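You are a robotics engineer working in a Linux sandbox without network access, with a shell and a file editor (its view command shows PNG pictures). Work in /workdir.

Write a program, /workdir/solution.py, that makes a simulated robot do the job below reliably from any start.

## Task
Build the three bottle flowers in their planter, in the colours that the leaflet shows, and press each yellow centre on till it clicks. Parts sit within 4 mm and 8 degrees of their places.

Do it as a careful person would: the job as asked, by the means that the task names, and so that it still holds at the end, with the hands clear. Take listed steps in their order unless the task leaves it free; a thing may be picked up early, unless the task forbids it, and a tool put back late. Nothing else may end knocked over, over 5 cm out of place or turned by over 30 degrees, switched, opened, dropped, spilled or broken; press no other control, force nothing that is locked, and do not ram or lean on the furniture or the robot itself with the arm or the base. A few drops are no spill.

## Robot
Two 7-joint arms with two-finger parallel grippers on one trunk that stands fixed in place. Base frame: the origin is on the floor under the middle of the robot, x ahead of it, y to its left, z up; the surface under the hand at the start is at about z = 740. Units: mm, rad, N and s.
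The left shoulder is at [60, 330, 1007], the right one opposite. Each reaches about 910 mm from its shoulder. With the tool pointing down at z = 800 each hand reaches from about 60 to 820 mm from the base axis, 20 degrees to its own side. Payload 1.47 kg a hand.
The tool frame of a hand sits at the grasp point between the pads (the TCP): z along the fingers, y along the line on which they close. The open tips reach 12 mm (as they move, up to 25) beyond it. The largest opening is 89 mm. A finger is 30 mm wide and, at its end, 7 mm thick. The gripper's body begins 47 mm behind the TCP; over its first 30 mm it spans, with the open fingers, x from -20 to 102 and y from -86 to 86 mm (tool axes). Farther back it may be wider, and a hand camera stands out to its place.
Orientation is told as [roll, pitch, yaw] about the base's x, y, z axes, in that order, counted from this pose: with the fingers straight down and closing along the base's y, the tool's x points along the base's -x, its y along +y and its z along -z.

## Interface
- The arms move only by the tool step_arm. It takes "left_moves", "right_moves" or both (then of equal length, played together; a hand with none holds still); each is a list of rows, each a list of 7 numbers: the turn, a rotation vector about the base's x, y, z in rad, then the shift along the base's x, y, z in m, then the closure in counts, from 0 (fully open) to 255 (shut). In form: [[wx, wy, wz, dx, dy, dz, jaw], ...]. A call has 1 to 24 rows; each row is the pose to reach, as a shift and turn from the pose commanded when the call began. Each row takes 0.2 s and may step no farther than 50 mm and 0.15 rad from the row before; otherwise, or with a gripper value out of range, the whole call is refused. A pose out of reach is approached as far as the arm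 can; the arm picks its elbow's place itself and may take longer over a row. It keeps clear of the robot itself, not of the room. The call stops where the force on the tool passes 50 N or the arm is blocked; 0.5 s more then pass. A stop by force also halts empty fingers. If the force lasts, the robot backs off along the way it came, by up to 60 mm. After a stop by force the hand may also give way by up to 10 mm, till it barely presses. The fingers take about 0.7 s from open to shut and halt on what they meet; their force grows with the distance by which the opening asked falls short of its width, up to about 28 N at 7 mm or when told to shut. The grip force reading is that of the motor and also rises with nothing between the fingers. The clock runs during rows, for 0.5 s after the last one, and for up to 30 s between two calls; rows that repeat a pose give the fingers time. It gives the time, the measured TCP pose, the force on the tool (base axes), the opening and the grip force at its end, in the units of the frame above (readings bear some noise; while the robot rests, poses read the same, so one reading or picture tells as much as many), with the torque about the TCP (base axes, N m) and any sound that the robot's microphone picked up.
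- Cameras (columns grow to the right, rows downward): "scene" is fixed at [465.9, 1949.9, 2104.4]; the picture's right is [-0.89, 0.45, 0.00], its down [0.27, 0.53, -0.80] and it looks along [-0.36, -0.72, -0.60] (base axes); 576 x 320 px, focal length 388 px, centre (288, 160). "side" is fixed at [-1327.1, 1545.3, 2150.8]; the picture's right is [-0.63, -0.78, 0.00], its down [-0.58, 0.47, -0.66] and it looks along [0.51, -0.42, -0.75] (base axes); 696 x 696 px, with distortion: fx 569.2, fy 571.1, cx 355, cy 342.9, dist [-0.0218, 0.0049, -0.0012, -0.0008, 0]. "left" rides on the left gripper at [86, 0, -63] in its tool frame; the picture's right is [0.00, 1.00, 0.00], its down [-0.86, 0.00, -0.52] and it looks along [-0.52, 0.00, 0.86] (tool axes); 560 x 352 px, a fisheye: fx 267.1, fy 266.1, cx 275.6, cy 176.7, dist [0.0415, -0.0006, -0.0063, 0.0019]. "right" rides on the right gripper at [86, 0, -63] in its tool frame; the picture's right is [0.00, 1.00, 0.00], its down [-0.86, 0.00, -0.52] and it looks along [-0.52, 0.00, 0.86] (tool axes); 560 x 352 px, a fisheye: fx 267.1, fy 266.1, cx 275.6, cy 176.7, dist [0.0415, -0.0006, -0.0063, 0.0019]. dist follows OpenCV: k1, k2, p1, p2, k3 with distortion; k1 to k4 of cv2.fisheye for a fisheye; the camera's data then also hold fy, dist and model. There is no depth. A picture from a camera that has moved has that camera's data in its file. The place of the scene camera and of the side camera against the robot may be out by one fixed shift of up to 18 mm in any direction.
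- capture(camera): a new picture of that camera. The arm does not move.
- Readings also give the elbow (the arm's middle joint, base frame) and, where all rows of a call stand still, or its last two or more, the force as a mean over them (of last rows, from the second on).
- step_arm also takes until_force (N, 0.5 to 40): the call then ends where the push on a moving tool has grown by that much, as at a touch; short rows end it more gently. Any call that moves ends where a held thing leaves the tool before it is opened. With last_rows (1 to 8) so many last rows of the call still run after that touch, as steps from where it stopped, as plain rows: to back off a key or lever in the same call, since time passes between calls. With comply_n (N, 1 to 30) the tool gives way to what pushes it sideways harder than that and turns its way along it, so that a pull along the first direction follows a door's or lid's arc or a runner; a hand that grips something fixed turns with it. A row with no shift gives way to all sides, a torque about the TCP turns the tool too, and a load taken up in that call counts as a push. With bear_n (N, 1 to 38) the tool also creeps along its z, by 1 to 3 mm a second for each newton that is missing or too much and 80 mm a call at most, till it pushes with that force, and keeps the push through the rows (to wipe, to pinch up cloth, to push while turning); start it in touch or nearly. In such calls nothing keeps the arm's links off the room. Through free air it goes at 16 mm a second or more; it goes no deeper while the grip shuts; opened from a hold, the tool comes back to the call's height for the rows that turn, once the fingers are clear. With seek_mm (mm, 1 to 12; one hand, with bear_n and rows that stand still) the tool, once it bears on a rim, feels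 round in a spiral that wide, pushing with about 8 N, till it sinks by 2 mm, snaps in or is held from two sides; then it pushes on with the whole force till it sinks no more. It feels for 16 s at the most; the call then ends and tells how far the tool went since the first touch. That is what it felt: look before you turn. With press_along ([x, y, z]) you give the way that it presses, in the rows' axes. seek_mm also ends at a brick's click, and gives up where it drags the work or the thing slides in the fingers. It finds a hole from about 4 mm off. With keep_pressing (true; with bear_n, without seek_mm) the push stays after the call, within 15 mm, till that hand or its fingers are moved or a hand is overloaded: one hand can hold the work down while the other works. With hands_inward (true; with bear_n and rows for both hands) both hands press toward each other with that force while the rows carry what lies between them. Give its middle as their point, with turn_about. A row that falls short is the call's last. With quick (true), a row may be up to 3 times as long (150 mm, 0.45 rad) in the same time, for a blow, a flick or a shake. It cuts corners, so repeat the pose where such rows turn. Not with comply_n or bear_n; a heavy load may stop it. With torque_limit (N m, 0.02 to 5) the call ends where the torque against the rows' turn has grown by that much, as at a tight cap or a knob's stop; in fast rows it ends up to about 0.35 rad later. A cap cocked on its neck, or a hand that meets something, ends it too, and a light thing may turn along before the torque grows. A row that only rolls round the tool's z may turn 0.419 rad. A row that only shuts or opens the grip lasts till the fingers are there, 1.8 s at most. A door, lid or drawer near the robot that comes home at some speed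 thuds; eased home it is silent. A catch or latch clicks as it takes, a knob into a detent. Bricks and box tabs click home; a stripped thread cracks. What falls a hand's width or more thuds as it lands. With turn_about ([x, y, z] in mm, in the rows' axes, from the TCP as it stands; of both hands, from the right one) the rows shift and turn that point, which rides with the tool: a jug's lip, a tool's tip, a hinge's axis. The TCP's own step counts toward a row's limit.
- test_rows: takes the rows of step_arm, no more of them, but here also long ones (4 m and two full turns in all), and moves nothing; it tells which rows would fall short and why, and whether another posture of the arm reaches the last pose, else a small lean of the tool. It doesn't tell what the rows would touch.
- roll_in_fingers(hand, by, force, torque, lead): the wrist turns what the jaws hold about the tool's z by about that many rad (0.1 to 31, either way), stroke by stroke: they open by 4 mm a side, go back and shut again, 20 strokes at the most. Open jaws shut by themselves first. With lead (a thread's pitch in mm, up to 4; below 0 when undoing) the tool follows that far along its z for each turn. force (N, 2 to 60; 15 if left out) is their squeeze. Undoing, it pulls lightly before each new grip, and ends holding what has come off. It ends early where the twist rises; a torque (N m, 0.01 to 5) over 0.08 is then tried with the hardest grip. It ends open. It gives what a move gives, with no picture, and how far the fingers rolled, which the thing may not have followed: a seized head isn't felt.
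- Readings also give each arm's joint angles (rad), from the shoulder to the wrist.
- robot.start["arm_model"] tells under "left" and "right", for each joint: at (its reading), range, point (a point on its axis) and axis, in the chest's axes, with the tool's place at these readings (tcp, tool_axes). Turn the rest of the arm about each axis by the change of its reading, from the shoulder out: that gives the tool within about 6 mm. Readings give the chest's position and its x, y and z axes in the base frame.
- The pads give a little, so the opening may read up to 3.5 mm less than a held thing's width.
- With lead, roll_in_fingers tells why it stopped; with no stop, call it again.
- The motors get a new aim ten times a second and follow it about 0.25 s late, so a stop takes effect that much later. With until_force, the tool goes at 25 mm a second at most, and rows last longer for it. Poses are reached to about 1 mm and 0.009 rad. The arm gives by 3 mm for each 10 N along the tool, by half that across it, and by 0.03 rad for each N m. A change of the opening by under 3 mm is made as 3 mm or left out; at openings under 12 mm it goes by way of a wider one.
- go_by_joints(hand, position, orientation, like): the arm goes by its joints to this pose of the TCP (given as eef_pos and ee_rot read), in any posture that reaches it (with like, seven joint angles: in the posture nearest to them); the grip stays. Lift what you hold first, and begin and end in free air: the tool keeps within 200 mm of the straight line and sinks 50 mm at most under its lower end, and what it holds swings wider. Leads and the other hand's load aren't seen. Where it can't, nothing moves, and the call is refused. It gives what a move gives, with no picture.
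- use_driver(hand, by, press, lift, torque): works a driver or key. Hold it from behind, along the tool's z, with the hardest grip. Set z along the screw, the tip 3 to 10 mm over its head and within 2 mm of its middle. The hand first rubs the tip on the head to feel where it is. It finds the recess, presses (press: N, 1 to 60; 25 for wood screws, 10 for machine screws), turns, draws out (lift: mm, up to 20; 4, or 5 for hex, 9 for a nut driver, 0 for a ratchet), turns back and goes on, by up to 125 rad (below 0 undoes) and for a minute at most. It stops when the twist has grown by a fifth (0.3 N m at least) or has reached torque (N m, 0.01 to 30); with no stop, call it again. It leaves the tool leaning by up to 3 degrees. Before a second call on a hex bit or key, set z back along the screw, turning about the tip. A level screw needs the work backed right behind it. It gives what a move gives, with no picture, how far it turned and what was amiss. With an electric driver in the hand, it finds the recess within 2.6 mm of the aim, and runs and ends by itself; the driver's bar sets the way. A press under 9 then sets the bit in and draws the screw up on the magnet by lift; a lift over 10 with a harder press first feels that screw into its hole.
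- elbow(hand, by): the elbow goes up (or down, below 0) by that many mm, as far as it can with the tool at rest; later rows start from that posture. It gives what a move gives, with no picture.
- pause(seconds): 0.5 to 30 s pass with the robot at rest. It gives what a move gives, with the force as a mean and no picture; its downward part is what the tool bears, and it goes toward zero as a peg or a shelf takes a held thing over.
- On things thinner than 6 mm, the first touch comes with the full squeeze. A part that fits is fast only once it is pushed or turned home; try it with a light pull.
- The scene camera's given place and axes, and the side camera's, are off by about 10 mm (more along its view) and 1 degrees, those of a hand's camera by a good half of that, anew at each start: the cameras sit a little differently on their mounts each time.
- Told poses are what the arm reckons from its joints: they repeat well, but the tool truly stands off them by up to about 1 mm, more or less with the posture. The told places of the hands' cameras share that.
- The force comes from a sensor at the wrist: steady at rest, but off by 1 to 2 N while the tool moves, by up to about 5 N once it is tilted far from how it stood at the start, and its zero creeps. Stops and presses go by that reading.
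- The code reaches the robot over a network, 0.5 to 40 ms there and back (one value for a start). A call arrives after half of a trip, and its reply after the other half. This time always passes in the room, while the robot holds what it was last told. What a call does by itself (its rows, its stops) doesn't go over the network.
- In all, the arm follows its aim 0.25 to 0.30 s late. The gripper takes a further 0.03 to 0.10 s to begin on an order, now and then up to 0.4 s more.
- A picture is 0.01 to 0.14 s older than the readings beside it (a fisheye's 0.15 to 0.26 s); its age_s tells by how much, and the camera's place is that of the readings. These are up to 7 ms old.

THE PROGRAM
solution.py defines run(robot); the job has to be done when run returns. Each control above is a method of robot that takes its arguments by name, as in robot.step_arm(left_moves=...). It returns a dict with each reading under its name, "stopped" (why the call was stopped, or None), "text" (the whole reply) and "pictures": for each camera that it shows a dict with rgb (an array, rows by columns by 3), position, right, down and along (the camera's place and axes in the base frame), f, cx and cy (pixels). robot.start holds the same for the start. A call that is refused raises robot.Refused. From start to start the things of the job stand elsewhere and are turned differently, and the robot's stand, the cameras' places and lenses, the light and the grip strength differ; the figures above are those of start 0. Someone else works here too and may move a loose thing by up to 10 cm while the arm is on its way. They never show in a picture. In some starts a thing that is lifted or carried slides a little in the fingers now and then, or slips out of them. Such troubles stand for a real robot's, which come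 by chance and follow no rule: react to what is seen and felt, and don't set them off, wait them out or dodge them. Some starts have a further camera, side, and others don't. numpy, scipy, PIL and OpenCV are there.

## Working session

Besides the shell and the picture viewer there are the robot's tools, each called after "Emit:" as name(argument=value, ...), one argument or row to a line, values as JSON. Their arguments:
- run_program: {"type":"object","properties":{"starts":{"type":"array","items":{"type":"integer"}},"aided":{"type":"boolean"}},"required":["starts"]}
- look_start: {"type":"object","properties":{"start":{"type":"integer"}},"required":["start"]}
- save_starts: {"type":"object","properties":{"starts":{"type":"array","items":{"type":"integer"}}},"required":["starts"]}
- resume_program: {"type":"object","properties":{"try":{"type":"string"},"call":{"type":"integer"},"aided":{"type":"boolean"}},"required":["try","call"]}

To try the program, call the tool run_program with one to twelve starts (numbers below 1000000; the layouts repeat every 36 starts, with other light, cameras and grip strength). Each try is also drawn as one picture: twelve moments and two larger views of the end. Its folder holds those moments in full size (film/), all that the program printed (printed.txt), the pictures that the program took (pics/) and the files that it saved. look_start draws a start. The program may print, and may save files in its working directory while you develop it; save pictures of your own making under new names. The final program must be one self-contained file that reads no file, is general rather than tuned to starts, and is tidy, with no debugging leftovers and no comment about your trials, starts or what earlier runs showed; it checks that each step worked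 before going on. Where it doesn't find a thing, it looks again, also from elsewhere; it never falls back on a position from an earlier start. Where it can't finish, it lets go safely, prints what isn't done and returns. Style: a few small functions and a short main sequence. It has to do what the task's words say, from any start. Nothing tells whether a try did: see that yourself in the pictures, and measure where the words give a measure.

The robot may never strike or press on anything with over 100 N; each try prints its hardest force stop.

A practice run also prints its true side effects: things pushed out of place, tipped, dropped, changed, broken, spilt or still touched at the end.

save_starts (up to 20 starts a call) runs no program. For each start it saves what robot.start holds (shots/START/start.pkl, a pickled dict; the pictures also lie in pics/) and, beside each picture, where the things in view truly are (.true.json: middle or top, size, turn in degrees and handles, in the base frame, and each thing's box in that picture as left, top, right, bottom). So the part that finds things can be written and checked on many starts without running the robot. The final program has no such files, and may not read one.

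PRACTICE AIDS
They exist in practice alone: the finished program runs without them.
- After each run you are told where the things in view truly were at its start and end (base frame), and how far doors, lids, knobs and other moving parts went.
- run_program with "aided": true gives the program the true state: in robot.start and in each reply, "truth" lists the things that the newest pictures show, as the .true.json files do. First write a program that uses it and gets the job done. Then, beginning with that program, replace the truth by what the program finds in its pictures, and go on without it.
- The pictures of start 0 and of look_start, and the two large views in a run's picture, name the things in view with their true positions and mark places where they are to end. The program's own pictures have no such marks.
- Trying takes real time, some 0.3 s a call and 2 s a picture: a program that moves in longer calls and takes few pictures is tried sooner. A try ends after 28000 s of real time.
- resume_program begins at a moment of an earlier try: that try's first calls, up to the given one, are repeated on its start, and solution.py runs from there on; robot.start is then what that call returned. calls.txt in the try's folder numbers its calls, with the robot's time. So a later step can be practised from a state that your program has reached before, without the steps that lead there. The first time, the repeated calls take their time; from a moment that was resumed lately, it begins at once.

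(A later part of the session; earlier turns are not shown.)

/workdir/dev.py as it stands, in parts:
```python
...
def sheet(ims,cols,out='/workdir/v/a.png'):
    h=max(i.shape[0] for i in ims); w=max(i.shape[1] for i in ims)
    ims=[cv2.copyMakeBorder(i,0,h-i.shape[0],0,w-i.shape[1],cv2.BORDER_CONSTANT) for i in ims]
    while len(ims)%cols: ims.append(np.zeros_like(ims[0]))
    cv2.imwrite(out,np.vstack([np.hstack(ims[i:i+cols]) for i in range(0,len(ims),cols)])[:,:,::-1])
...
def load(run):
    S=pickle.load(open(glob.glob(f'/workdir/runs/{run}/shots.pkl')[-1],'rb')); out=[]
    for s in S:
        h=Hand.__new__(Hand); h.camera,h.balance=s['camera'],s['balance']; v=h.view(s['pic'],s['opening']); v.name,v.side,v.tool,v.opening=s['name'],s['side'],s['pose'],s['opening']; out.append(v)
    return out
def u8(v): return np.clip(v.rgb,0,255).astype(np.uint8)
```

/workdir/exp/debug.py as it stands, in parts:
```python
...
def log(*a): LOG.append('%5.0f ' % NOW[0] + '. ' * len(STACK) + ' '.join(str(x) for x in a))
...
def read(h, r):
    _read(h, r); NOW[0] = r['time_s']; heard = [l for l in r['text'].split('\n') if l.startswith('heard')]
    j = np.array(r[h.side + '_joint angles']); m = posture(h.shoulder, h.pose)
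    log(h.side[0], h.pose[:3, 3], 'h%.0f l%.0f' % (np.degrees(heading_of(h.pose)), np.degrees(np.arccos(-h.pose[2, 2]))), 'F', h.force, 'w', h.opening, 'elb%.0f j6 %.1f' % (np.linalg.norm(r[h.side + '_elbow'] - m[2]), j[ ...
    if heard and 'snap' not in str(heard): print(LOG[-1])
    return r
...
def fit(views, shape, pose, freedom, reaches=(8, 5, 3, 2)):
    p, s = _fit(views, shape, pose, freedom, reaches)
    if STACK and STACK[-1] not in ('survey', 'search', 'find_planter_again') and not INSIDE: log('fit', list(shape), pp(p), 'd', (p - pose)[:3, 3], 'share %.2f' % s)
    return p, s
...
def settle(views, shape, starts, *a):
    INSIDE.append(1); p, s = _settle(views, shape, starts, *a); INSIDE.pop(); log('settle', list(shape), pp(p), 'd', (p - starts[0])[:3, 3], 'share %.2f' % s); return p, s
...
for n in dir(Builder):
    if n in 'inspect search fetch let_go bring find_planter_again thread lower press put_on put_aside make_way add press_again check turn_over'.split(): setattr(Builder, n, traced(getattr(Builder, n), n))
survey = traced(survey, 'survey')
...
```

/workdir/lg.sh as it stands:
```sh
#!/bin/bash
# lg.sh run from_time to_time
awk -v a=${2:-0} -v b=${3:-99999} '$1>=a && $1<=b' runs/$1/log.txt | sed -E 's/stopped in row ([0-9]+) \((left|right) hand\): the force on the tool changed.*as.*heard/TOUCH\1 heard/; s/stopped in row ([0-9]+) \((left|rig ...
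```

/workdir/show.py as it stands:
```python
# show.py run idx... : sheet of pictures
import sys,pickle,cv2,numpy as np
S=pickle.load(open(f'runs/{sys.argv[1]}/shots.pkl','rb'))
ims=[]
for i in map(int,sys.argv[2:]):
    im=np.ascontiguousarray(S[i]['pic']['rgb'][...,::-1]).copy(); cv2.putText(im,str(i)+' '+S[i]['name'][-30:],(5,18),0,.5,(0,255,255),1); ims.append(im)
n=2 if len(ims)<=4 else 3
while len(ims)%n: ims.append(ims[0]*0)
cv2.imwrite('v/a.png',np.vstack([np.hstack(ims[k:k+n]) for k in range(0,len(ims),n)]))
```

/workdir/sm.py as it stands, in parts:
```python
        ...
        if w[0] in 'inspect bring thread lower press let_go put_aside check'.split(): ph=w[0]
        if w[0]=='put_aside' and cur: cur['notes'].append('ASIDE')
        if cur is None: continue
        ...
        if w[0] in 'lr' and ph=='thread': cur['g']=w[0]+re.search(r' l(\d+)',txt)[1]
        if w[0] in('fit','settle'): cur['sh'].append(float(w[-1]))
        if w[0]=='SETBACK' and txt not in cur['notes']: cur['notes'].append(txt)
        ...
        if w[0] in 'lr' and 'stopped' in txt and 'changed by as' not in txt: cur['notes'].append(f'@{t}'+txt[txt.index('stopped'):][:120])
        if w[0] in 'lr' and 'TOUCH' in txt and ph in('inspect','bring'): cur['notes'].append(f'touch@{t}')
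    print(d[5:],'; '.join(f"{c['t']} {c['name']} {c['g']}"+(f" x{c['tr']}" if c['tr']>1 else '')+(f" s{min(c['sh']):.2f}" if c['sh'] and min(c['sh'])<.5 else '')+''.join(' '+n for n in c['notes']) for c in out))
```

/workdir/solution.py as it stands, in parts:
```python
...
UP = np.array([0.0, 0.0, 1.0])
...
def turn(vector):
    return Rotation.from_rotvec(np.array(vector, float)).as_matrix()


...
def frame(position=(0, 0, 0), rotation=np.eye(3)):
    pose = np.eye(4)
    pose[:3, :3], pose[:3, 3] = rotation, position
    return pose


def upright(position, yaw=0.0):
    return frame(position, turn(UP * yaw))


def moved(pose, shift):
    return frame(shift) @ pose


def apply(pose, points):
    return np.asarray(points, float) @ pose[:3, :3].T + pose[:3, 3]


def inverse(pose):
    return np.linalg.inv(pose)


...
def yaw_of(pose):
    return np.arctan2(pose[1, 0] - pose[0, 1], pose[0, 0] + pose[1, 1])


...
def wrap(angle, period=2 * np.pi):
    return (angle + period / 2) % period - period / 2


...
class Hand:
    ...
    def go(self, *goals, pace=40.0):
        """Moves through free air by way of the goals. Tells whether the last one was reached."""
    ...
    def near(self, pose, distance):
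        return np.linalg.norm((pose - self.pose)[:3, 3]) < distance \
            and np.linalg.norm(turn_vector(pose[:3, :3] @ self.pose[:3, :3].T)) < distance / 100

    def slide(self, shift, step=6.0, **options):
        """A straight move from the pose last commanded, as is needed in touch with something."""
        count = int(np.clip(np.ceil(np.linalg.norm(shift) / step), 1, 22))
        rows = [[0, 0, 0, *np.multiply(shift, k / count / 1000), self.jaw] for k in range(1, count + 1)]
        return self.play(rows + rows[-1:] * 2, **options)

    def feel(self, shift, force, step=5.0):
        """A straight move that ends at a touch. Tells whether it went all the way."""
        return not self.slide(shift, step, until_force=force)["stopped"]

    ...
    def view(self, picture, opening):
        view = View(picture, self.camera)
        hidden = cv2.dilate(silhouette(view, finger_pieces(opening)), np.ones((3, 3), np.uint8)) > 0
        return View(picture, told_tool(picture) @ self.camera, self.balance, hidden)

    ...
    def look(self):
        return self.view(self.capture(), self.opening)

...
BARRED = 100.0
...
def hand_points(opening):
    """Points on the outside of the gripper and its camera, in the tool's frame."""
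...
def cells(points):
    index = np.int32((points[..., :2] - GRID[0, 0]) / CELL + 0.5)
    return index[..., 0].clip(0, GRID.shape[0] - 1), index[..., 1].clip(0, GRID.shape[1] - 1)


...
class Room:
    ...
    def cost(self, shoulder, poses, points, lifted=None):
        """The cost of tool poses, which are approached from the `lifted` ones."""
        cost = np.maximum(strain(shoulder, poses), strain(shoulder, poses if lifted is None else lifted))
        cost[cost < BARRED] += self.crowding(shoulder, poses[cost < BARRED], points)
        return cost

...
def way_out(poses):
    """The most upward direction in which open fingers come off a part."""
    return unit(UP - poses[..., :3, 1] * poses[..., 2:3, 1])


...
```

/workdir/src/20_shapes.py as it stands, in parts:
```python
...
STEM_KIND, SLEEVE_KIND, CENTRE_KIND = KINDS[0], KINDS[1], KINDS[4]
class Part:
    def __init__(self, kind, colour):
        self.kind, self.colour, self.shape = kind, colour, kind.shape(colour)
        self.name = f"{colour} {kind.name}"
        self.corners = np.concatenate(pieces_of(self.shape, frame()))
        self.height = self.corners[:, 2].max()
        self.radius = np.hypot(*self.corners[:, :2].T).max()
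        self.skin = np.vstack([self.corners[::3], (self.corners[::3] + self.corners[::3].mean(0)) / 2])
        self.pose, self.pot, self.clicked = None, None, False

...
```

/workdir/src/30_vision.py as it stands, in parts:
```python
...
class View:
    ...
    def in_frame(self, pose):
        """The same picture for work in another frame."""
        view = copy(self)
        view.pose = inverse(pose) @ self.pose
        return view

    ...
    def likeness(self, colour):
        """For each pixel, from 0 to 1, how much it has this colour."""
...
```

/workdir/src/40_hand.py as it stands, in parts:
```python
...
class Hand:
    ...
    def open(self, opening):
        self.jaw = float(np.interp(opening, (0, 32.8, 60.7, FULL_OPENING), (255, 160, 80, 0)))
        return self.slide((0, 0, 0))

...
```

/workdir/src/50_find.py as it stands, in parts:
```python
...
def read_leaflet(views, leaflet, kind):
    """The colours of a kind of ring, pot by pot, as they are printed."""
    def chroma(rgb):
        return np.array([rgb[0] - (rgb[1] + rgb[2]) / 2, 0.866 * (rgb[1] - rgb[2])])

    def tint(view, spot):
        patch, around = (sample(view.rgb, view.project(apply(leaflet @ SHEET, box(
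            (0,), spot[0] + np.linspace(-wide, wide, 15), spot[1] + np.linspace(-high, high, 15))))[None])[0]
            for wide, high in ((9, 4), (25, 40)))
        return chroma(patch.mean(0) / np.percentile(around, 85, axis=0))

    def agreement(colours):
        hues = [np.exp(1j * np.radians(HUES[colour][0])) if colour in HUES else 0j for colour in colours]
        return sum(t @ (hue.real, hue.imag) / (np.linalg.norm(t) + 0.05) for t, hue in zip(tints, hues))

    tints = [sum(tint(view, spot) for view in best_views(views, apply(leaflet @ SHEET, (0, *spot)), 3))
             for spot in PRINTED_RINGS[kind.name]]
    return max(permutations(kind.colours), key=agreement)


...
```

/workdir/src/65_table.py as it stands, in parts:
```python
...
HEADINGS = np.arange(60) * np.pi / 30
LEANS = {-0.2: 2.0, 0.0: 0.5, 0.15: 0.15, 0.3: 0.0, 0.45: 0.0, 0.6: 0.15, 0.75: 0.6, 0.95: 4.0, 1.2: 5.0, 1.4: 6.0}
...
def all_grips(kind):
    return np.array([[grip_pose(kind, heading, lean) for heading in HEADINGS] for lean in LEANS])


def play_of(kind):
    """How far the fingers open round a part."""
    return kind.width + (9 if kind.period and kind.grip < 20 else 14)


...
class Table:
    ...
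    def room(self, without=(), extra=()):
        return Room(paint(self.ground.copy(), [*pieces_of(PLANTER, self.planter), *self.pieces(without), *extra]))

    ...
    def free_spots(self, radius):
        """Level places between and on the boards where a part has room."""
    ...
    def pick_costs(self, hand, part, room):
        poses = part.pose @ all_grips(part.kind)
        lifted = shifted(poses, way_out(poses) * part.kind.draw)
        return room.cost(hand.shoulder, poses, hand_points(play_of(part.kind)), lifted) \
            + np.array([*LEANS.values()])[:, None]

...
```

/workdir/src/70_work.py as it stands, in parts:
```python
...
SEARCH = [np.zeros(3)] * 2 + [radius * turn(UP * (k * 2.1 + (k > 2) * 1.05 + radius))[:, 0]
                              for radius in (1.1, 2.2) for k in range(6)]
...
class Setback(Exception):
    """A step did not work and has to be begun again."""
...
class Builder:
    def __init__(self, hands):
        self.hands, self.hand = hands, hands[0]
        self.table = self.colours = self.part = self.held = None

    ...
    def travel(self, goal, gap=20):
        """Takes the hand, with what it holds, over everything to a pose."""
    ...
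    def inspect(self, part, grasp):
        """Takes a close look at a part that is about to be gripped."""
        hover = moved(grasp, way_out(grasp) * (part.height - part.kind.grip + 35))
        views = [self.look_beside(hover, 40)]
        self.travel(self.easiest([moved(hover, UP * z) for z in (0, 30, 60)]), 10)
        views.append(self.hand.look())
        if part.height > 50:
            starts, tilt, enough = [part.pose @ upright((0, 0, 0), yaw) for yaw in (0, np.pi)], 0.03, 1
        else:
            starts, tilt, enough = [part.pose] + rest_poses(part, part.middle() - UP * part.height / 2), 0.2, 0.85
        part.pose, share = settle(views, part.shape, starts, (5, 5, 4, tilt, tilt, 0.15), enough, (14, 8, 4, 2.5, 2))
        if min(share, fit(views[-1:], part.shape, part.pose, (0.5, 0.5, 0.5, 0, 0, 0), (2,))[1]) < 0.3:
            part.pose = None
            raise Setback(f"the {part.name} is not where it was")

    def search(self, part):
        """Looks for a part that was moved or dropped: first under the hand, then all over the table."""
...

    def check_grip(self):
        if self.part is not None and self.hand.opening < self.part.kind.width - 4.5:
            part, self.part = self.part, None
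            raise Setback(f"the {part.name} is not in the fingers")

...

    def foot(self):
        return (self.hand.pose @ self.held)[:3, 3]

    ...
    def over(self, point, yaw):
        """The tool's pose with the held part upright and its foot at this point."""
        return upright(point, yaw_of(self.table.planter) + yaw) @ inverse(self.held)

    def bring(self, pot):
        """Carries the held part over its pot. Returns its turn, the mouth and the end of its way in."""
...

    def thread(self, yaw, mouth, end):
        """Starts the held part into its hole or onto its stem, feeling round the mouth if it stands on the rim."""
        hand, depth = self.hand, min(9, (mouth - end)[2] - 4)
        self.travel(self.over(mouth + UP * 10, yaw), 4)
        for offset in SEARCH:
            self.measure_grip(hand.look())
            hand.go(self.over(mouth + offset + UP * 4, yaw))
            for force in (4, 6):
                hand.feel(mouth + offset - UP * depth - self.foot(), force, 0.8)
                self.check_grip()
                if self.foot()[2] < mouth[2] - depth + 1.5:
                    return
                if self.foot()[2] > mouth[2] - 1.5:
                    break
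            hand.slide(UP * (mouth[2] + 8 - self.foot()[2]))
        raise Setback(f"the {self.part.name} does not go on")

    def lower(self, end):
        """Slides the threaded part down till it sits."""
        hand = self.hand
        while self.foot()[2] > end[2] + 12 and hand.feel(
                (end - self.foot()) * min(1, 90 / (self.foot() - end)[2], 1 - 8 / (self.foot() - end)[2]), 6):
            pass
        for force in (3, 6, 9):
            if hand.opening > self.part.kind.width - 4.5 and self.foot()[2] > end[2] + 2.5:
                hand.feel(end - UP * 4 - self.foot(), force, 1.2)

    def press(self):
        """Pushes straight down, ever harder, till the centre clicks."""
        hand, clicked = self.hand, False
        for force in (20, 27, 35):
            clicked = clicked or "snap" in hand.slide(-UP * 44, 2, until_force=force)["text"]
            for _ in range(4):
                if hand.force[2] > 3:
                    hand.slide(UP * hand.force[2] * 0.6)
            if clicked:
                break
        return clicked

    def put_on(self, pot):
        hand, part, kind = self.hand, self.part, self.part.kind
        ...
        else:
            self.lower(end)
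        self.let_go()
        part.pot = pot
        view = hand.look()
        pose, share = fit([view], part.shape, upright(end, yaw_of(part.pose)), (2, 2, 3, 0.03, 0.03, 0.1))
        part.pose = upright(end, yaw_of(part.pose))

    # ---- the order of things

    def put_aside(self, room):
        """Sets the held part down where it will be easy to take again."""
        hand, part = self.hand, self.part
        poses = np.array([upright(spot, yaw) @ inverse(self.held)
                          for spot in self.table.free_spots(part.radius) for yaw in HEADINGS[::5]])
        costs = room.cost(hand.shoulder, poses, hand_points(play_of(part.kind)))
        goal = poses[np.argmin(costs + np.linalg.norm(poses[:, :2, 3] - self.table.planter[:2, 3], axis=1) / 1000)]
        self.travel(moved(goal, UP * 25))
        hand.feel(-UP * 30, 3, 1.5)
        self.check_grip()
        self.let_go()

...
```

```bash
cd /workdir && ./lg.sh 013_start37 100 135 | grep -v pic; echo; ./lg.sh 013_start37 388 396 | grep -v pic; echo; ./lg.sh 013_start37 250 282 | grep -v pic
```

```text
 102 r [503. -86.7 950.3] h-28 l17 F [-0.2 0. 0.5] w 8.0 
 102 fit ['green', 'yellow'] [-40. -0.2 127.6] ax[0.3 0. -1.] yaw -138 d [-0. -0. 0.2] share 0.83
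 104 r [512.7 -56.2 934.6] h-28 l17 F [-0.1 -0.1 0.5] w 8.0 
 104 fit ['green', 'yellow'] [-40.1 -0.2 127.8] ax[0.3 0. -1.] yaw -138 d [-0.1 0. 0.2] share 0.83
 104 fit ['soil', 'clay'] [553.4 25.4 741.1] ax[0. 0.] yaw -88 d [-0.4 0.6 -0.5] share 0.95
 104 fit ['soil', 'dark'] [556.8 -68.5 787.1] ax[0. 0.] yaw -88 d [0. 0. -0.] share 0.99
 104 thread
 106 r [557.4 -69.1 930.5] h-28 l17 F [-0.2 0. 0.4] w 8.0 
 106 fit ['green', 'yellow'] [-40.6 -0.3 128.1] ax[0.3 0. -1.] yaw -137 d [-0.5 -0.1 0.3] share 0.69
 108 r [557.3 -69.5 926.] h-28 l17 F [-0.3 -0.3 0.5] w 8.0 
 112 r [557. -68.9 916.6] h-28 l17 F [-0.7 -0.1 0.5] w 8.0 TOUCH
 114 r [557.8 -68.2 916.] h-28 l17 F [-0.3 -0.2 0.2] w 8.0 TOUCH
 115 r [557.9 -68.5 929.8] h-28 l17 F [-0.1 -0.1 0.1] w 8.0 
 115 fit ['green', 'yellow'] [-40.9 -0.1 128.4] ax[0.3 0. -1.] yaw -138 d [-0.3 0.1 0.3] share 0.73
 117 r [558. -69.4 926.1] h-28 l17 F [-0.1 0. 0.4] w 8.0 
 121 r [557.7 -68.4 916.] h-28 l17 F [-0.3 0. 0.3] w 8.0 TOUCH
 122 r [558.7 -68.5 916.5] h-28 l17 F [-2.5 0. 5.2] w 8.0 
 124 r [558.7 -68.9 926.5] h-28 l17 F [-0.1 -0.1 0.3] w 8.0 
 124 fit ['green', 'yellow'] [-41.7 -0.3 128.5] ax[0.3 0. -1.] yaw -137 d [-0.9 -0.2 0.2] share 0.72
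 126 r [558.9 -68.9 926.5] h-28 l17 F [0.1 -0.1 0.2] w 8.0 
 129 r [558.8 -68.9 917.6] h-28 l17 F [-0.4 -0.2 0.5] w 8.0 TOUCH
 131 r [558.6 -68.6 917.6] h-28 l17 F [-0.3 0. 0.9] w 8.0 TOUCH
 133 r [559.2 -68.1 930.2] h-28 l17 F [0.3 -0.2 0.3] w 8.0 
 133 fit ['green', 'yellow'] [-41.7 -0.1 128.8] ax[0.3 -0. -1.] yaw -138 d [0. 0.2 0.3] share 0.74
 134 r [557.2 -70.1 926.3] h-28 l17 F [0. 0. 0.3] w 8.0 

 389 l [395.3 405.2 890.5] h84 l17 F [0.3 0.3 0.1] w 27.5 
 389 settle ['pink'] [396.4 402.7 749.2] ax[0. -0.] yaw 18 d [1.2 -1.3 0.2] share 0.95
 389 fit ['pink'] [396.6 402.7 749.1] ax[0. -0.] yaw 18 d [0.1 0. -0.] share 0.96
 392 l [396.8 401.6 809.8] h84 l17 F [0.3 0.4 0.] w 27.5 
 394 l [396.8 402.9 785.8] h84 l17 F [0. 0.4 0.7] w 27.5 TOUCH
 396 l [396.9 402.9 785.9] h84 l17 F [0.2 0.3 -0.1] w 16.8 

 251 r [628.6 -259.5 872.8] h-42 l26 F [-0.1 0.1 0.2] w 13.6 
 251 fit ['green'] [-36.9 -0.3 80.4] ax[0.4 -0. -0.9] yaw 132 d [0.2 0.4 0.1] share 0.70
 251 put_on 2
 251 bring 2
 256 r [498.3 90.4 1042.6] h-15 l26 F [0.1 0. 0.2] w 12.8 
 256 fit ['green'] [-37. -0.4 79.] ax[0.4 0. -0.9] yaw 131 d [-0. -0.1 -1.5] share 0.46
 256 fit ['green'] [-39. -0.9 77.8] ax[0.4 0. -0.9] yaw 133 d [-2.1 -0.6 -2.7] share 0.39
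 258 r [501.3 121. 1027.3] h-15 l26 F [-0.2 0.2 0.3] w 12.8 
 258 fit ['green'] [-34.8 -0.1 77.9] ax[0.3 0. -0.9] yaw 130 d [4.2 0.9 0.1] share 0.52
 258 fit ['soil', 'clay'] [553.5 25.6 741.] ax[0. 0.] yaw -88 d [0.1 0.2 -0.] share 0.89
 258 fit ['yellow'] [550.4 121.6 771.] ax[0. 0.] yaw -88 d [0.3 2.1 -0.] share 0.93
 258 thread
 260 r [557.2 121.9 1020.2] h-9 l20 F [0. 0.2 0.1] w 12.8 
 260 fit ['green'] [-33.3 0.1 76.9] ax[0.3 0. -0.9] yaw 129 d [1.4 0.2 -1.] share 0.69
 262 r [556.1 122.6 1012.5] h-6 l20 F [0.1 0.2 0.1] w 12.8 
 266 r [555.6 122.9 1000.1] h-6 l20 F [0. 0.2 1.9] w 12.8 
 266 lower
 271 r [555.5 121.2 909.5] h-6 l20 F [-0.7 -0.3 0.1] w 12.8 
 273 r [555.2 120.3 892.5] h-6 l20 F [-0.9 -0.1 0.] w 12.8 
 274 r [555.2 120.5 889.3] h-6 l20 F [-1.3 -0.3 0.8] w 12.8 TOUCH
 276 r [555.1 120.6 889.3] h-6 l20 F [-1.2 -0.3 0.7] w 12.8 TOUCH
 278 r [555.1 120.8 889.3] h-6 l20 F [-1.2 -0.7 1.] w 12.8 TOUCH
 278 let_go
 280 r [555.1 120.8 889.3] h-6 l20 F [0. 0. 0.3] w 26.9 
 282 r [555.3 122.5 978.4] h-6 l20 F [-0.1 -0.2 0.3] w 26.9 
 282 fit ['green'] [551.3 119.2 801.4] ax[-0.7 -0.] yaw -70 d [1.2 -0.3 0.4] share 0.78
 282 add sleeve
 282 fetch green sleeve
```

```bash
cd /workdir && awk '$1>=249 && $1<=283' runs/013_start37/log.txt | grep pic | awk '{print $NF}' | tr '\n' ' '; python3 show.py 013_start37 $(awk '$1>=249 && $1<=283' runs/013_start37/log.txt | grep pic | awk '{print $NF}' | head -4)
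```

```text
40 41 42 43 44 
```

View /workdir/v/a.png

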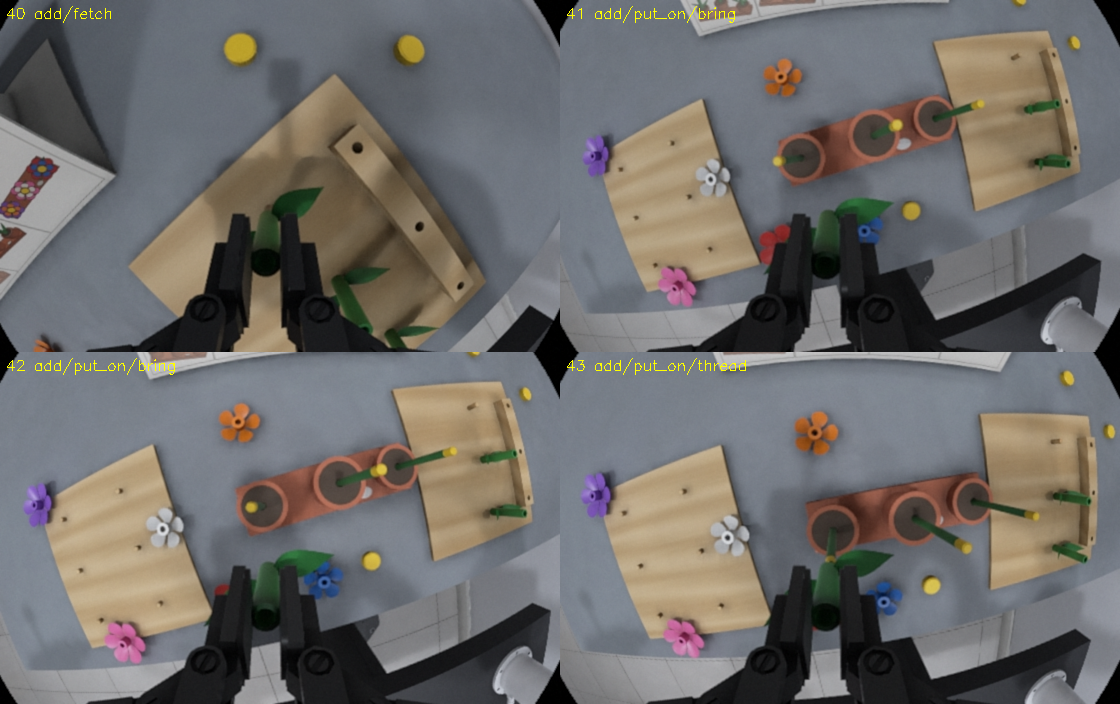

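```bash
cd /workdir && cat > wd.py <<'E'
import sys,re,glob
rows={}
for d in sorted(sum((glob.glob(f'runs/{a}*') for a in sys.argv[1:]),[])):
    cur=None
    for l in open(d+'/log.txt'):
        m=re.match(r' *(\d+) ((?:\. )*)(.*)',l); txt=m[3]; w=txt.split()
        if w[0]=='fetch': cur=dict(kind=w[2],w=[],d=d[-2:],t=m[1]); rows.setdefault(w[2],[]).append(cur)
        if cur is None: continue
        if w[0]=='settle' and 'yaw' not in cur: cur['yaw']=float(re.search(r'yaw (-?\d+)',txt)[1])
        if w[0]=='let_go': cur=None; continue
        if w[0] in 'lr':
            wd=float(re.search(r' w ([\d.]+)',txt)[1]); h=float(re.search(r' h(-?\d+)',txt)[1])
            if wd<{'stem':10,'sleeve':16,'large':20,'small':20,'centre':30}[cur['kind']] and 'yaw' in cur:
                cur.setdefault('h',h); cur['w'].append(wd)
for k,per in(('sleeve',180),('large',60),('small',36),('centre',360),('stem',360)):
    print(k,'  '.join(f"{a:.0f}:{w[0]}"+(f">{w[-1]}" if abs(w[-1]-w[0])>.15 else '') for a,w in sorted(((c['h']-c['yaw'])%per,c['w']) for c in rows[k] if c['w'])))
E
python3 wd.py 012 013
```

```text
sleeve 18:12.4  24:12.9  42:13.6  42:13.6  48:13.6>12.8  120:13.1  120:13.2  120:13.3>12.8  120:13.3>12.8  132:13.6  132:13.7  132:13.7  132:13.7  133:13.6  138:13.6  138:13.6  144:13.3  144:13.7>13.2  145:13.2  145:13.3  150:13.1
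large 0:17.2  0:17.2  4:17.7  5:17.9  6:16.8  18:17.6  18:17.6  20:16.7  23:18.0  24:16.5  24:17.9  30:17.1  30:17.3  42:16.8>16.4  42:17.6>17.3  42:17.9  42:18.0  42:18.0  47:17.9  48:0.0  48:17.6  48:17.7  53:18.0
small 0:16.7  0:16.8  0:17.6  0:17.7  0:17.7  5:16.8  6:0.0  6:17.9  12:16.8  12:17.2  12:17.2  12:18.0  12:18.0  12:18.1  18:17.6  18:17.9  18:18.0  18:18.0  24:16.8  24:16.8  24:17.7  24:17.7  30:17.7>16.7
centre 0:26.5  5:26.4  30:26.8  36:26.8  49:26.5  55:27.6>26.7  85:26.7>26.4  85:26.8  221:26.8  239:27.1>26.9  283:26.4  288:26.9>26.5  290:26.5  300:26.4>26.9  306:26.7>26.4  307:27.3>26.4  313:27.2>26.9  318:26.9>26.5  330:26.7  331:26.9  352:27.3>26.4  359:26.8
stem 12:7.9  12:7.9  12:8.1  18:8.0  18:8.1  24:8.0  24:8.1  24:8.1  30:7.9  30:7.9  36:8.1  36:8.1  37:7.9  42:8.1  306:8.0  318:8.0  318:8.0  324:8.0  324:8.1  336:7.9  354:8.1
```

```bash
cd /workdir; for r in runs/013*; do awk -v r=${r:5} '/ pic /{p=$NF} /share 0\.[0-4]/{s=$0; sub(/^ *[0-9]+ (\. )*/,"",s); split(s,a," "); print r,$1,"pic",p,a[1],a[2],$NF}' $r/log.txt; done | uniq | tr '\n' ';'
```

```text
013_start37 256 pic 41 fit ['green'] 0.46;013_start37 256 pic 41 fit ['green'] 0.39;013_start37 576 pic 90 fit ['white'] 0.32;013_start37 576 pic 90 fit ['white'] 0.30;013_start37 579 pic 91 fit ['white'] 0.29;013_start37 579 pic 91 fit ['white'] 0.31;013_start37 775 pic 123 fit ['yellow'] 0.31;013_start37 775 pic 123 fit ['yellow'] 0.39;013_start37 777 pic 124 fit ['yellow'] 0.42;013_start37 777 pic 124 fit ['yellow'] 0.40;013_start37 780 pic 125 fit ['yellow'] 0.27;013_start38 644 pic 100 fit ['white'] 0.43;013_start38 644 pic 100 fit ['white'] 0.44;013_start43 673 pic 103 fit ['white'] 0.47;013_start43 673 pic 103 fit ['white'] 0.48;013_start43 676 pic 104 fit ['white'] 0.39;013_start43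 757 pic 116 fit ['yellow'] 0.39;013_start43 761 pic 117 fit ['yellow'] 0.33;013_start43 761 pic 117 fit ['yellow'] 0.34;013_start43 766 pic 119 fit ['yellow'] 0.42;013_start43 805 pic 124 fit ['yellow'] 0.40;013_start43 805 pic 124 fit ['yellow'] 0.42;013_start43 807 pic 125 fit ['yellow'] 0.46;013_start43 807 pic 125 fit ['yellow'] 0.44;013_start43 809 pic 126 fit ['yellow'] 0.45;013_start44 517 pic 82 fit ['white'] 0.32;013_start44 517 pic 82 fit ['white'] 0.33;013_start44 521 pic 83 fit ['white'] 0.45;013_start44 523 pic 84 fit ['white'] 0.34;013_start44 525 pic 85 fit ['white'] 0.38;013_start46 54 pic 13 settle ['white'] 0.30;013_start46 54 pic 13 settle ['white'] 0.32;013_start46 54 pic 13 settle ['white'] 0.47;013_start46 54 pic 13 settle ['white'] 0.28;013_start46 54 pic 13 settle ['white'] 0.20;013_start46 599 pic 92 fit ['white'] 0.31;013_start46 599 pic 92 fit ['white'] 0.30;013_start46 604 pic 93 fit ['white'] 0.39;013_start46 606 pic 94 fit ['white'] 0.41;013_start46 606 pic 94 fit ['white'] 0.40;013_start46 766 pic 122 fit ['yellow'] 0.49;
```

```bash
cd /workdir && python3 - <<'P'
exec(open('dev.py').read())
ims=[]
for r,ks in (('013_start37',(89,90,123,125)),('013_start43',(104,116,117,124)),('013_start44',(82,84)),('013_start46',(92,93))):
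    V=load(r)
    for k in ks:
        v=V[k]; c='white' if k<110 else 'yellow'
        a=u8(v)[130:300,190:370]; b=np.uint8(255*v.likeness(c))[130:300,190:370]
        b=cv2.cvtColor(b,cv2.COLOR_GRAY2RGB); b[v.hidden[130:300,190:370],2]=160
        im=cv2.resize(np.hstack([a,b]),None,fx=1.3,fy=1.3); cv2.putText(im,r[-2:]+':'+str(k),(3,14),0,.5,(255,255,0),1); ims.append(im)
sheet(ims,3)
P
```

```text
(no output)
```

View /workdir/v/a.png

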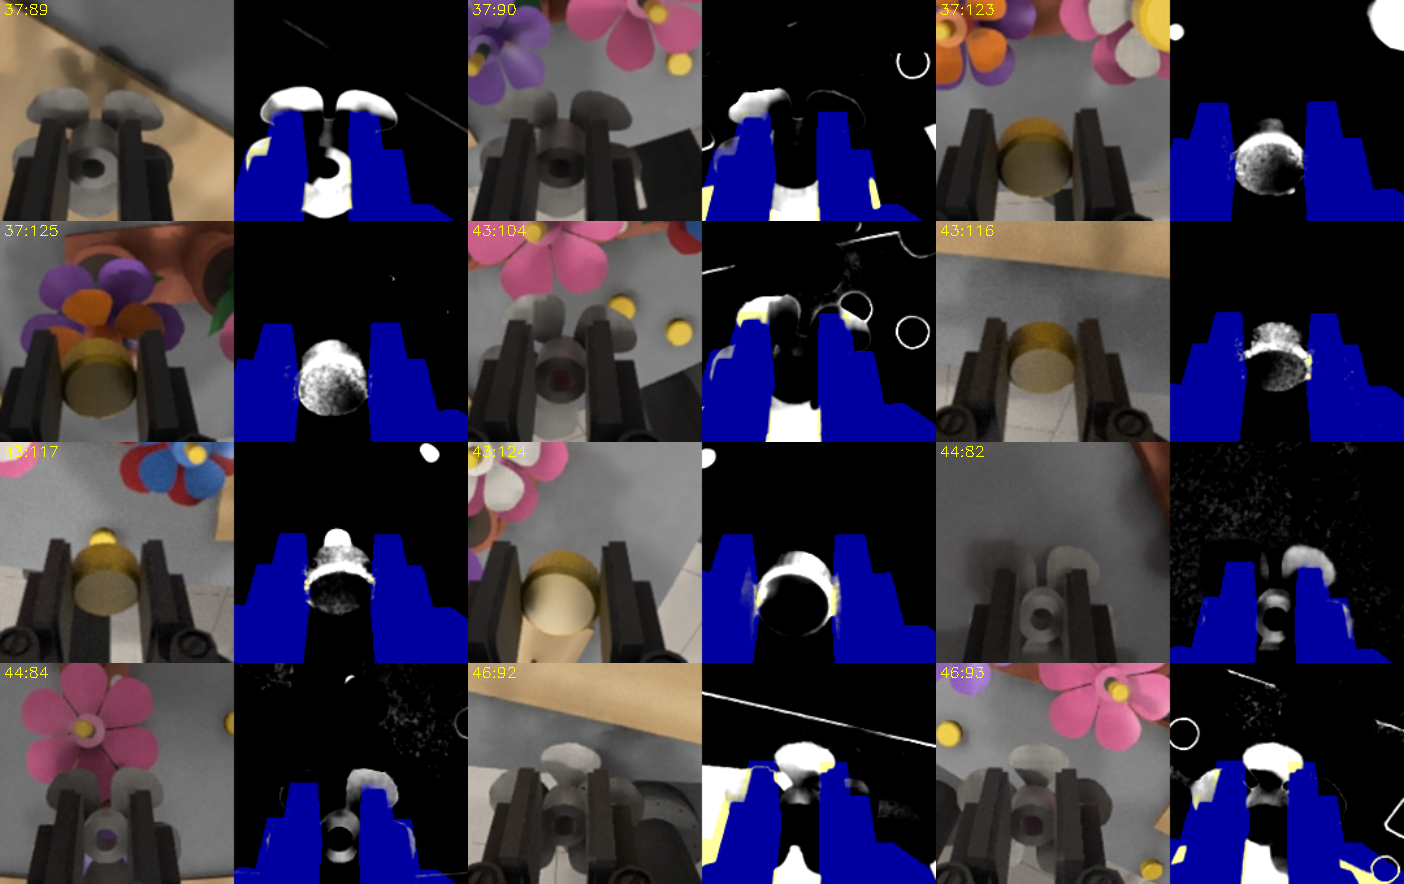

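```bash
cd /workdir && python3 - <<'P'
s=open('src/70_work.py').read()
a=s.index('    def check_grip(self):'); b=s.index('    def foot(self):')
s=s[:a]+'''    def holding(self):
        return self.hand.opening > self.part.kind.width - 4.5

    def check_grip(self):
        if self.part is not None and not self.holding():
            part, self.part = self.part, None
            raise Setback(f"the {part.name} is not in the fingers")

    def measure_grip(self, view, gain=0.08):
        """Finds how the part sits between the fingers, if that fits the picture better than what is known."""
        views, shape, pads = [view.in_frame(self.hand.pose)], self.part.shape, frame(UP * 18)
        starts = [self.held] + [self.held @ upright((0, 0, 0), roll) for roll in (-0.35, 0.35) if self.part.kind.period]
        starts += [pads @ frame(rotation=turn([0, swing, 0])) @ inverse(pads) @ self.held for swing in (-0.2, 0.2)]
        starts += [moved(self.held, -self.hand.pose[2, :3] * sink) for sink in (5, 12)]
        held, share = settle(views, shape, starts, (2, 0.5, 2, 0.02, 0.08, 0.05), 0.85, (6, 4, 2.5, 2))
        if share > max(0.45, agreement(views, shape, self.held) + gain):
            self.held = held

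    def fetch(self, part, onward):
        """Picks a part up with the grip that is easiest here and, by the `onward` costs, afterwards."""
        hand, kind = self.hand, part.kind
        hand.open(play_of(kind))
        for close in (False, True):
            grasps = part.pose @ all_grips(kind)
            costs = self.table.pick_costs(hand, part, self.table.room([part])) + onward
            costs += (0.3 if close else 0.03) * np.linalg.norm((grasps - hand.pose)[..., :3, :3], axis=(-1, -2))
            if costs.min() >= BARRED:
                raise Setback(f"no room to grip the {part.name}")
            grasp = grasps[np.unravel_index(costs.argmin(), costs.shape)]
            if not close:
                self.inspect(part, grasp)
        self.grip(part, grasp)
        hand.feel(way_out(grasp) * kind.draw, 15)
        self.check_grip()
        self.measure_grip(hand.look(), 0)

    def grip(self, part, grasp):
        hand, out = self.hand, way_out(grasp)
        self.travel(moved(grasp, out * (part.height - part.kind.grip + 14)), 5)
        hand.feel((grasp - hand.pose)[:3, 3], 4, 3)
        self.origin, self.held, part.pose = part.pose, inverse(hand.pose) @ part.pose, None
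        if hand.near(grasp, 6):
            hand.open(0)
            if abs(hand.opening - part.kind.width) < 4:
                self.part = part
                return
            hand.open(max(play_of(part.kind), hand.opening + 6))
        hand.slide(out * (part.height - part.kind.grip + 30))
        raise Setback(f"the fingers missed the {part.name}")

    def let_go(self):
        part, self.part = self.part, None
        part.pose = self.hand.pose @ self.held
        self.hand.open(play_of(part.kind))
        above = self.table.room().levels[2][cells(self.hand.pose[:3, 3])] - apply(part.pose, UP * part.kind.grip)[2]
        self.hand.slide(way_out(self.hand.pose) * np.clip(above + 30, 40, 100), 12)

'''+s[b:]
a=s.index('    def thread(self'); b=s.index('    # ---- the order of things')
s=s[:a]+'''    def thread(self, yaw, mouth, end):
        """Starts the held part into its hole or onto its stem, feeling round the mouth if it stands on the rim."""
        hand, depth = self.hand, min(9, (mouth - end)[2] - 4)
        self.travel(self.over(mouth + UP * 10, yaw), 4)
        for offset in SEARCH:
            self.measure_grip(hand.look())
            hand.go(self.over(mouth + offset + UP * 4, yaw))
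            for force in (4, 6):
                hand.feel(mouth + offset - UP * depth - self.foot(), force, 0.8)
                if self.foot()[2] < mouth[2] - depth + 1.5 or not self.holding():
                    return
                if self.foot()[2] > mouth[2] - 1.5:
                    break
            hand.slide(UP * (mouth[2] + 8 - self.foot()[2]))
        raise Setback(f"the {self.part.name} does not go on")

    def lower(self, end):
        """Slides the threaded part down till it sits."""
        while self.holding() and self.foot()[2] > end[2] + 12:
            way = end - self.foot()
            if not self.hand.feel(way * min(90, -way[2] - 8) / -way[2], 6):
                break
        for force in (3, 6, 9):
            if self.holding() and self.foot()[2] > end[2] + 2.5:
                self.hand.feel(end - UP * 4 - self.foot(), force, 1.2)

    def press(self, force):
        """Pushes straight down and eases off again. Tells whether there was a click."""
        hand = self.hand
        clicked = "snap" in hand.slide(-UP * (force + 14), 2, until_force=force)["text"]
        for _ in range(4):
            if hand.force[2] > 3:
                hand.slide(UP * hand.force[2] * 0.6)
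        return clicked

    def press_with_fingertips(self, centre):
        hand = self.hand
        hand.open(0)
        points = apply(hand.pose, hand_points(0))
        tips = points[points[:, 2] < points[:, 2].min() + 1].mean(0)
        above = moved(hand.pose, apply(centre.pose, UP * (centre.height + 8)) - tips)
        for force in (25, 35):
            if not centre.clicked and hand.go(above):
                centre.clicked = self.press(force)
        hand.go(moved(above, UP * 25))

    def sits(self, part, seat):
        """Looks at a part that was let go on its flower, and tells whether it is at its seat."""
        starts = [moved(seat, UP * lift) @ upright((0, 0, 0), roll)
                  for lift in (0, 8, 20, part.pose[2, 3] - seat[2, 3]) for roll in (0, -0.35, 0.35)]
        part.pose, share = settle([self.hand.look()], part.shape, starts, (2, 2, 3, 0.01, 0.01, 0.1), 0.7, (8, 4, 2.5, 2))
        if share < 0.35:
            part.pose = None
            raise Setback(f"the {part.name} is not on its flower")
        turned = abs(wrap(yaw_of(part.pose) - yaw_of(seat), part.kind.period)) if part.kind.period else 0
        return part.pose[2, 3] < seat[2, 3] + (5 if part.kind is CENTRE_KIND else 3.5) and turned < 0.08

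    def put_on(self, pot):
        hand, part = self.hand, self.part
        yaw, mouth, end = self.bring(pot)
        self.thread(yaw, mouth, end)
        seat = upright(end, yaw_of(self.table.planter) + yaw)
        for last in (False, False, True):
            if part.kind is CENTRE_KIND:
                part.clicked = self.holding() and self.press(22)
            else:
                self.lower(end)
            self.let_go()
            part.sits = self.sits(part, seat)
            if part.kind is CENTRE_KIND and not part.clicked:
                self.press_with_fingertips(part)
                part.sits = part.clicked
            if part.sits or last or part.kind is CENTRE_KIND:
                break
            self.grip(part, upright(np.append(end[:2], part.pose[2, 3]), yaw_of(part.pose)) @ inverse(self.held))
            hand.go(self.over(self.foot() + UP * 5, yaw))
        part.pot, part.pose = pot, seat

'''+s[b:]
s=s.replace('''        if min(share, fit(views[-1:], part.shape, part.pose, (0.5, 0.5, 0.5, 0, 0, 0), (2,))[1]) < 0.3:''','''        if min(share, agreement(views[-1:], part.shape, part.pose)) < 0.3:''')
s=s.replace("self.table = self.colours = self.part = self.held = None","self.table = self.colours = self.part = self.held = self.origin = None")
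s=s.replace('''        poses = np.array([upright(spot, yaw) @ inverse(self.held)
                          for spot in self.table.free_spots(part.radius) for yaw in HEADINGS[::5]])
''','''        spots = self.table.free_spots(part.radius) if part.height < 50 else []
        poses = np.array([upright(spot, yaw) for spot in spots for yaw in HEADINGS[::5]] or [self.origin]) @ inverse(self.held)
''')
s=s.replace('''        self.travel(moved(goal, UP * 25))
        hand.feel(-UP * 30, 3, 1.5)''','''        self.travel(moved(goal, UP * part.kind.draw))
        hand.feel(-UP * (part.kind.draw + 5), 3, 2)''')
open('src/70_work.py','w').write(s)

s=open('src/30_vision.py').read()
s=s.rstrip('\n')+'''


def agreement(views, shape, pose):
    return fit(views, shape, pose, np.zeros(6), (2,))[1]
'''
open('src/30_vision.py','w').write(s)
s=open('src/50_find.py').read()
s=s.replace("def agreement(colours)","def kinship(colours)").replace("key=agreement","key=kinship")
open('src/50_find.py','w').write(s)
s=open('src/20_shapes.py').read()
s=s.replace("self.pose, self.pot, self.clicked = None, None, False","self.pose, self.pot, self.sits, self.clicked = None, None, False, False")
open('src/20_shapes.py','w').write(s)
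s=open('src/65_table.py').read()
s=s.replace('''        return room.cost(hand.shoulder, poses, hand_points(play_of(part.kind)), lifted) \\
            + np.array([*LEANS.values()])[:, None]
''','''        on_edges = 0.5 + 0.5 * np.cos(8 * HEADINGS)  # the sleeve has eight faces, and rolls if gripped between them
        return room.cost(hand.shoulder, poses, hand_points(play_of(part.kind)), lifted) \\
            + np.array([*LEANS.values()])[:, None] + on_edges * (part.kind is SLEEVE_KIND)
''')
open('src/65_table.py','w').write(s)
s=open('exp/debug.py').read()
s=s.replace("press_again check turn_over","press_with_fingertips sits grip turn_over")
open('exp/debug.py','w').write(s)
s=open('sm.py').read()
s=s.replace("        if w[0]=='put_aside'","        if w[0]=='grip' and ph=='let_go': cur['notes'].append(f'REGRIP@{t}')\n        if w[0]=='press_with_fingertips': cur['notes'].append('TIPS')\n        if w[0]=='put_aside'").replace("        if w[0] in 'lr' and 'TOUCH' in txt and ph in('inspect','bring')","        if w[0] in 'lr' and 'TOUCH' in txt and ph in('bring',)").replace("if w[0] in('fit','settle'): cur['sh']","if w[0]=='settle' and ph in('inspect','let_go') and 'ax[0. 0. -1.]' not in txt: cur['sh']")
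open('sm.py','w').write(s)
P
./mk.sh src/90_main.py exp/debug.py; python3 -m pyflakes solution.py 2>/dev/null | head
```

```text
1364 solution.py
```

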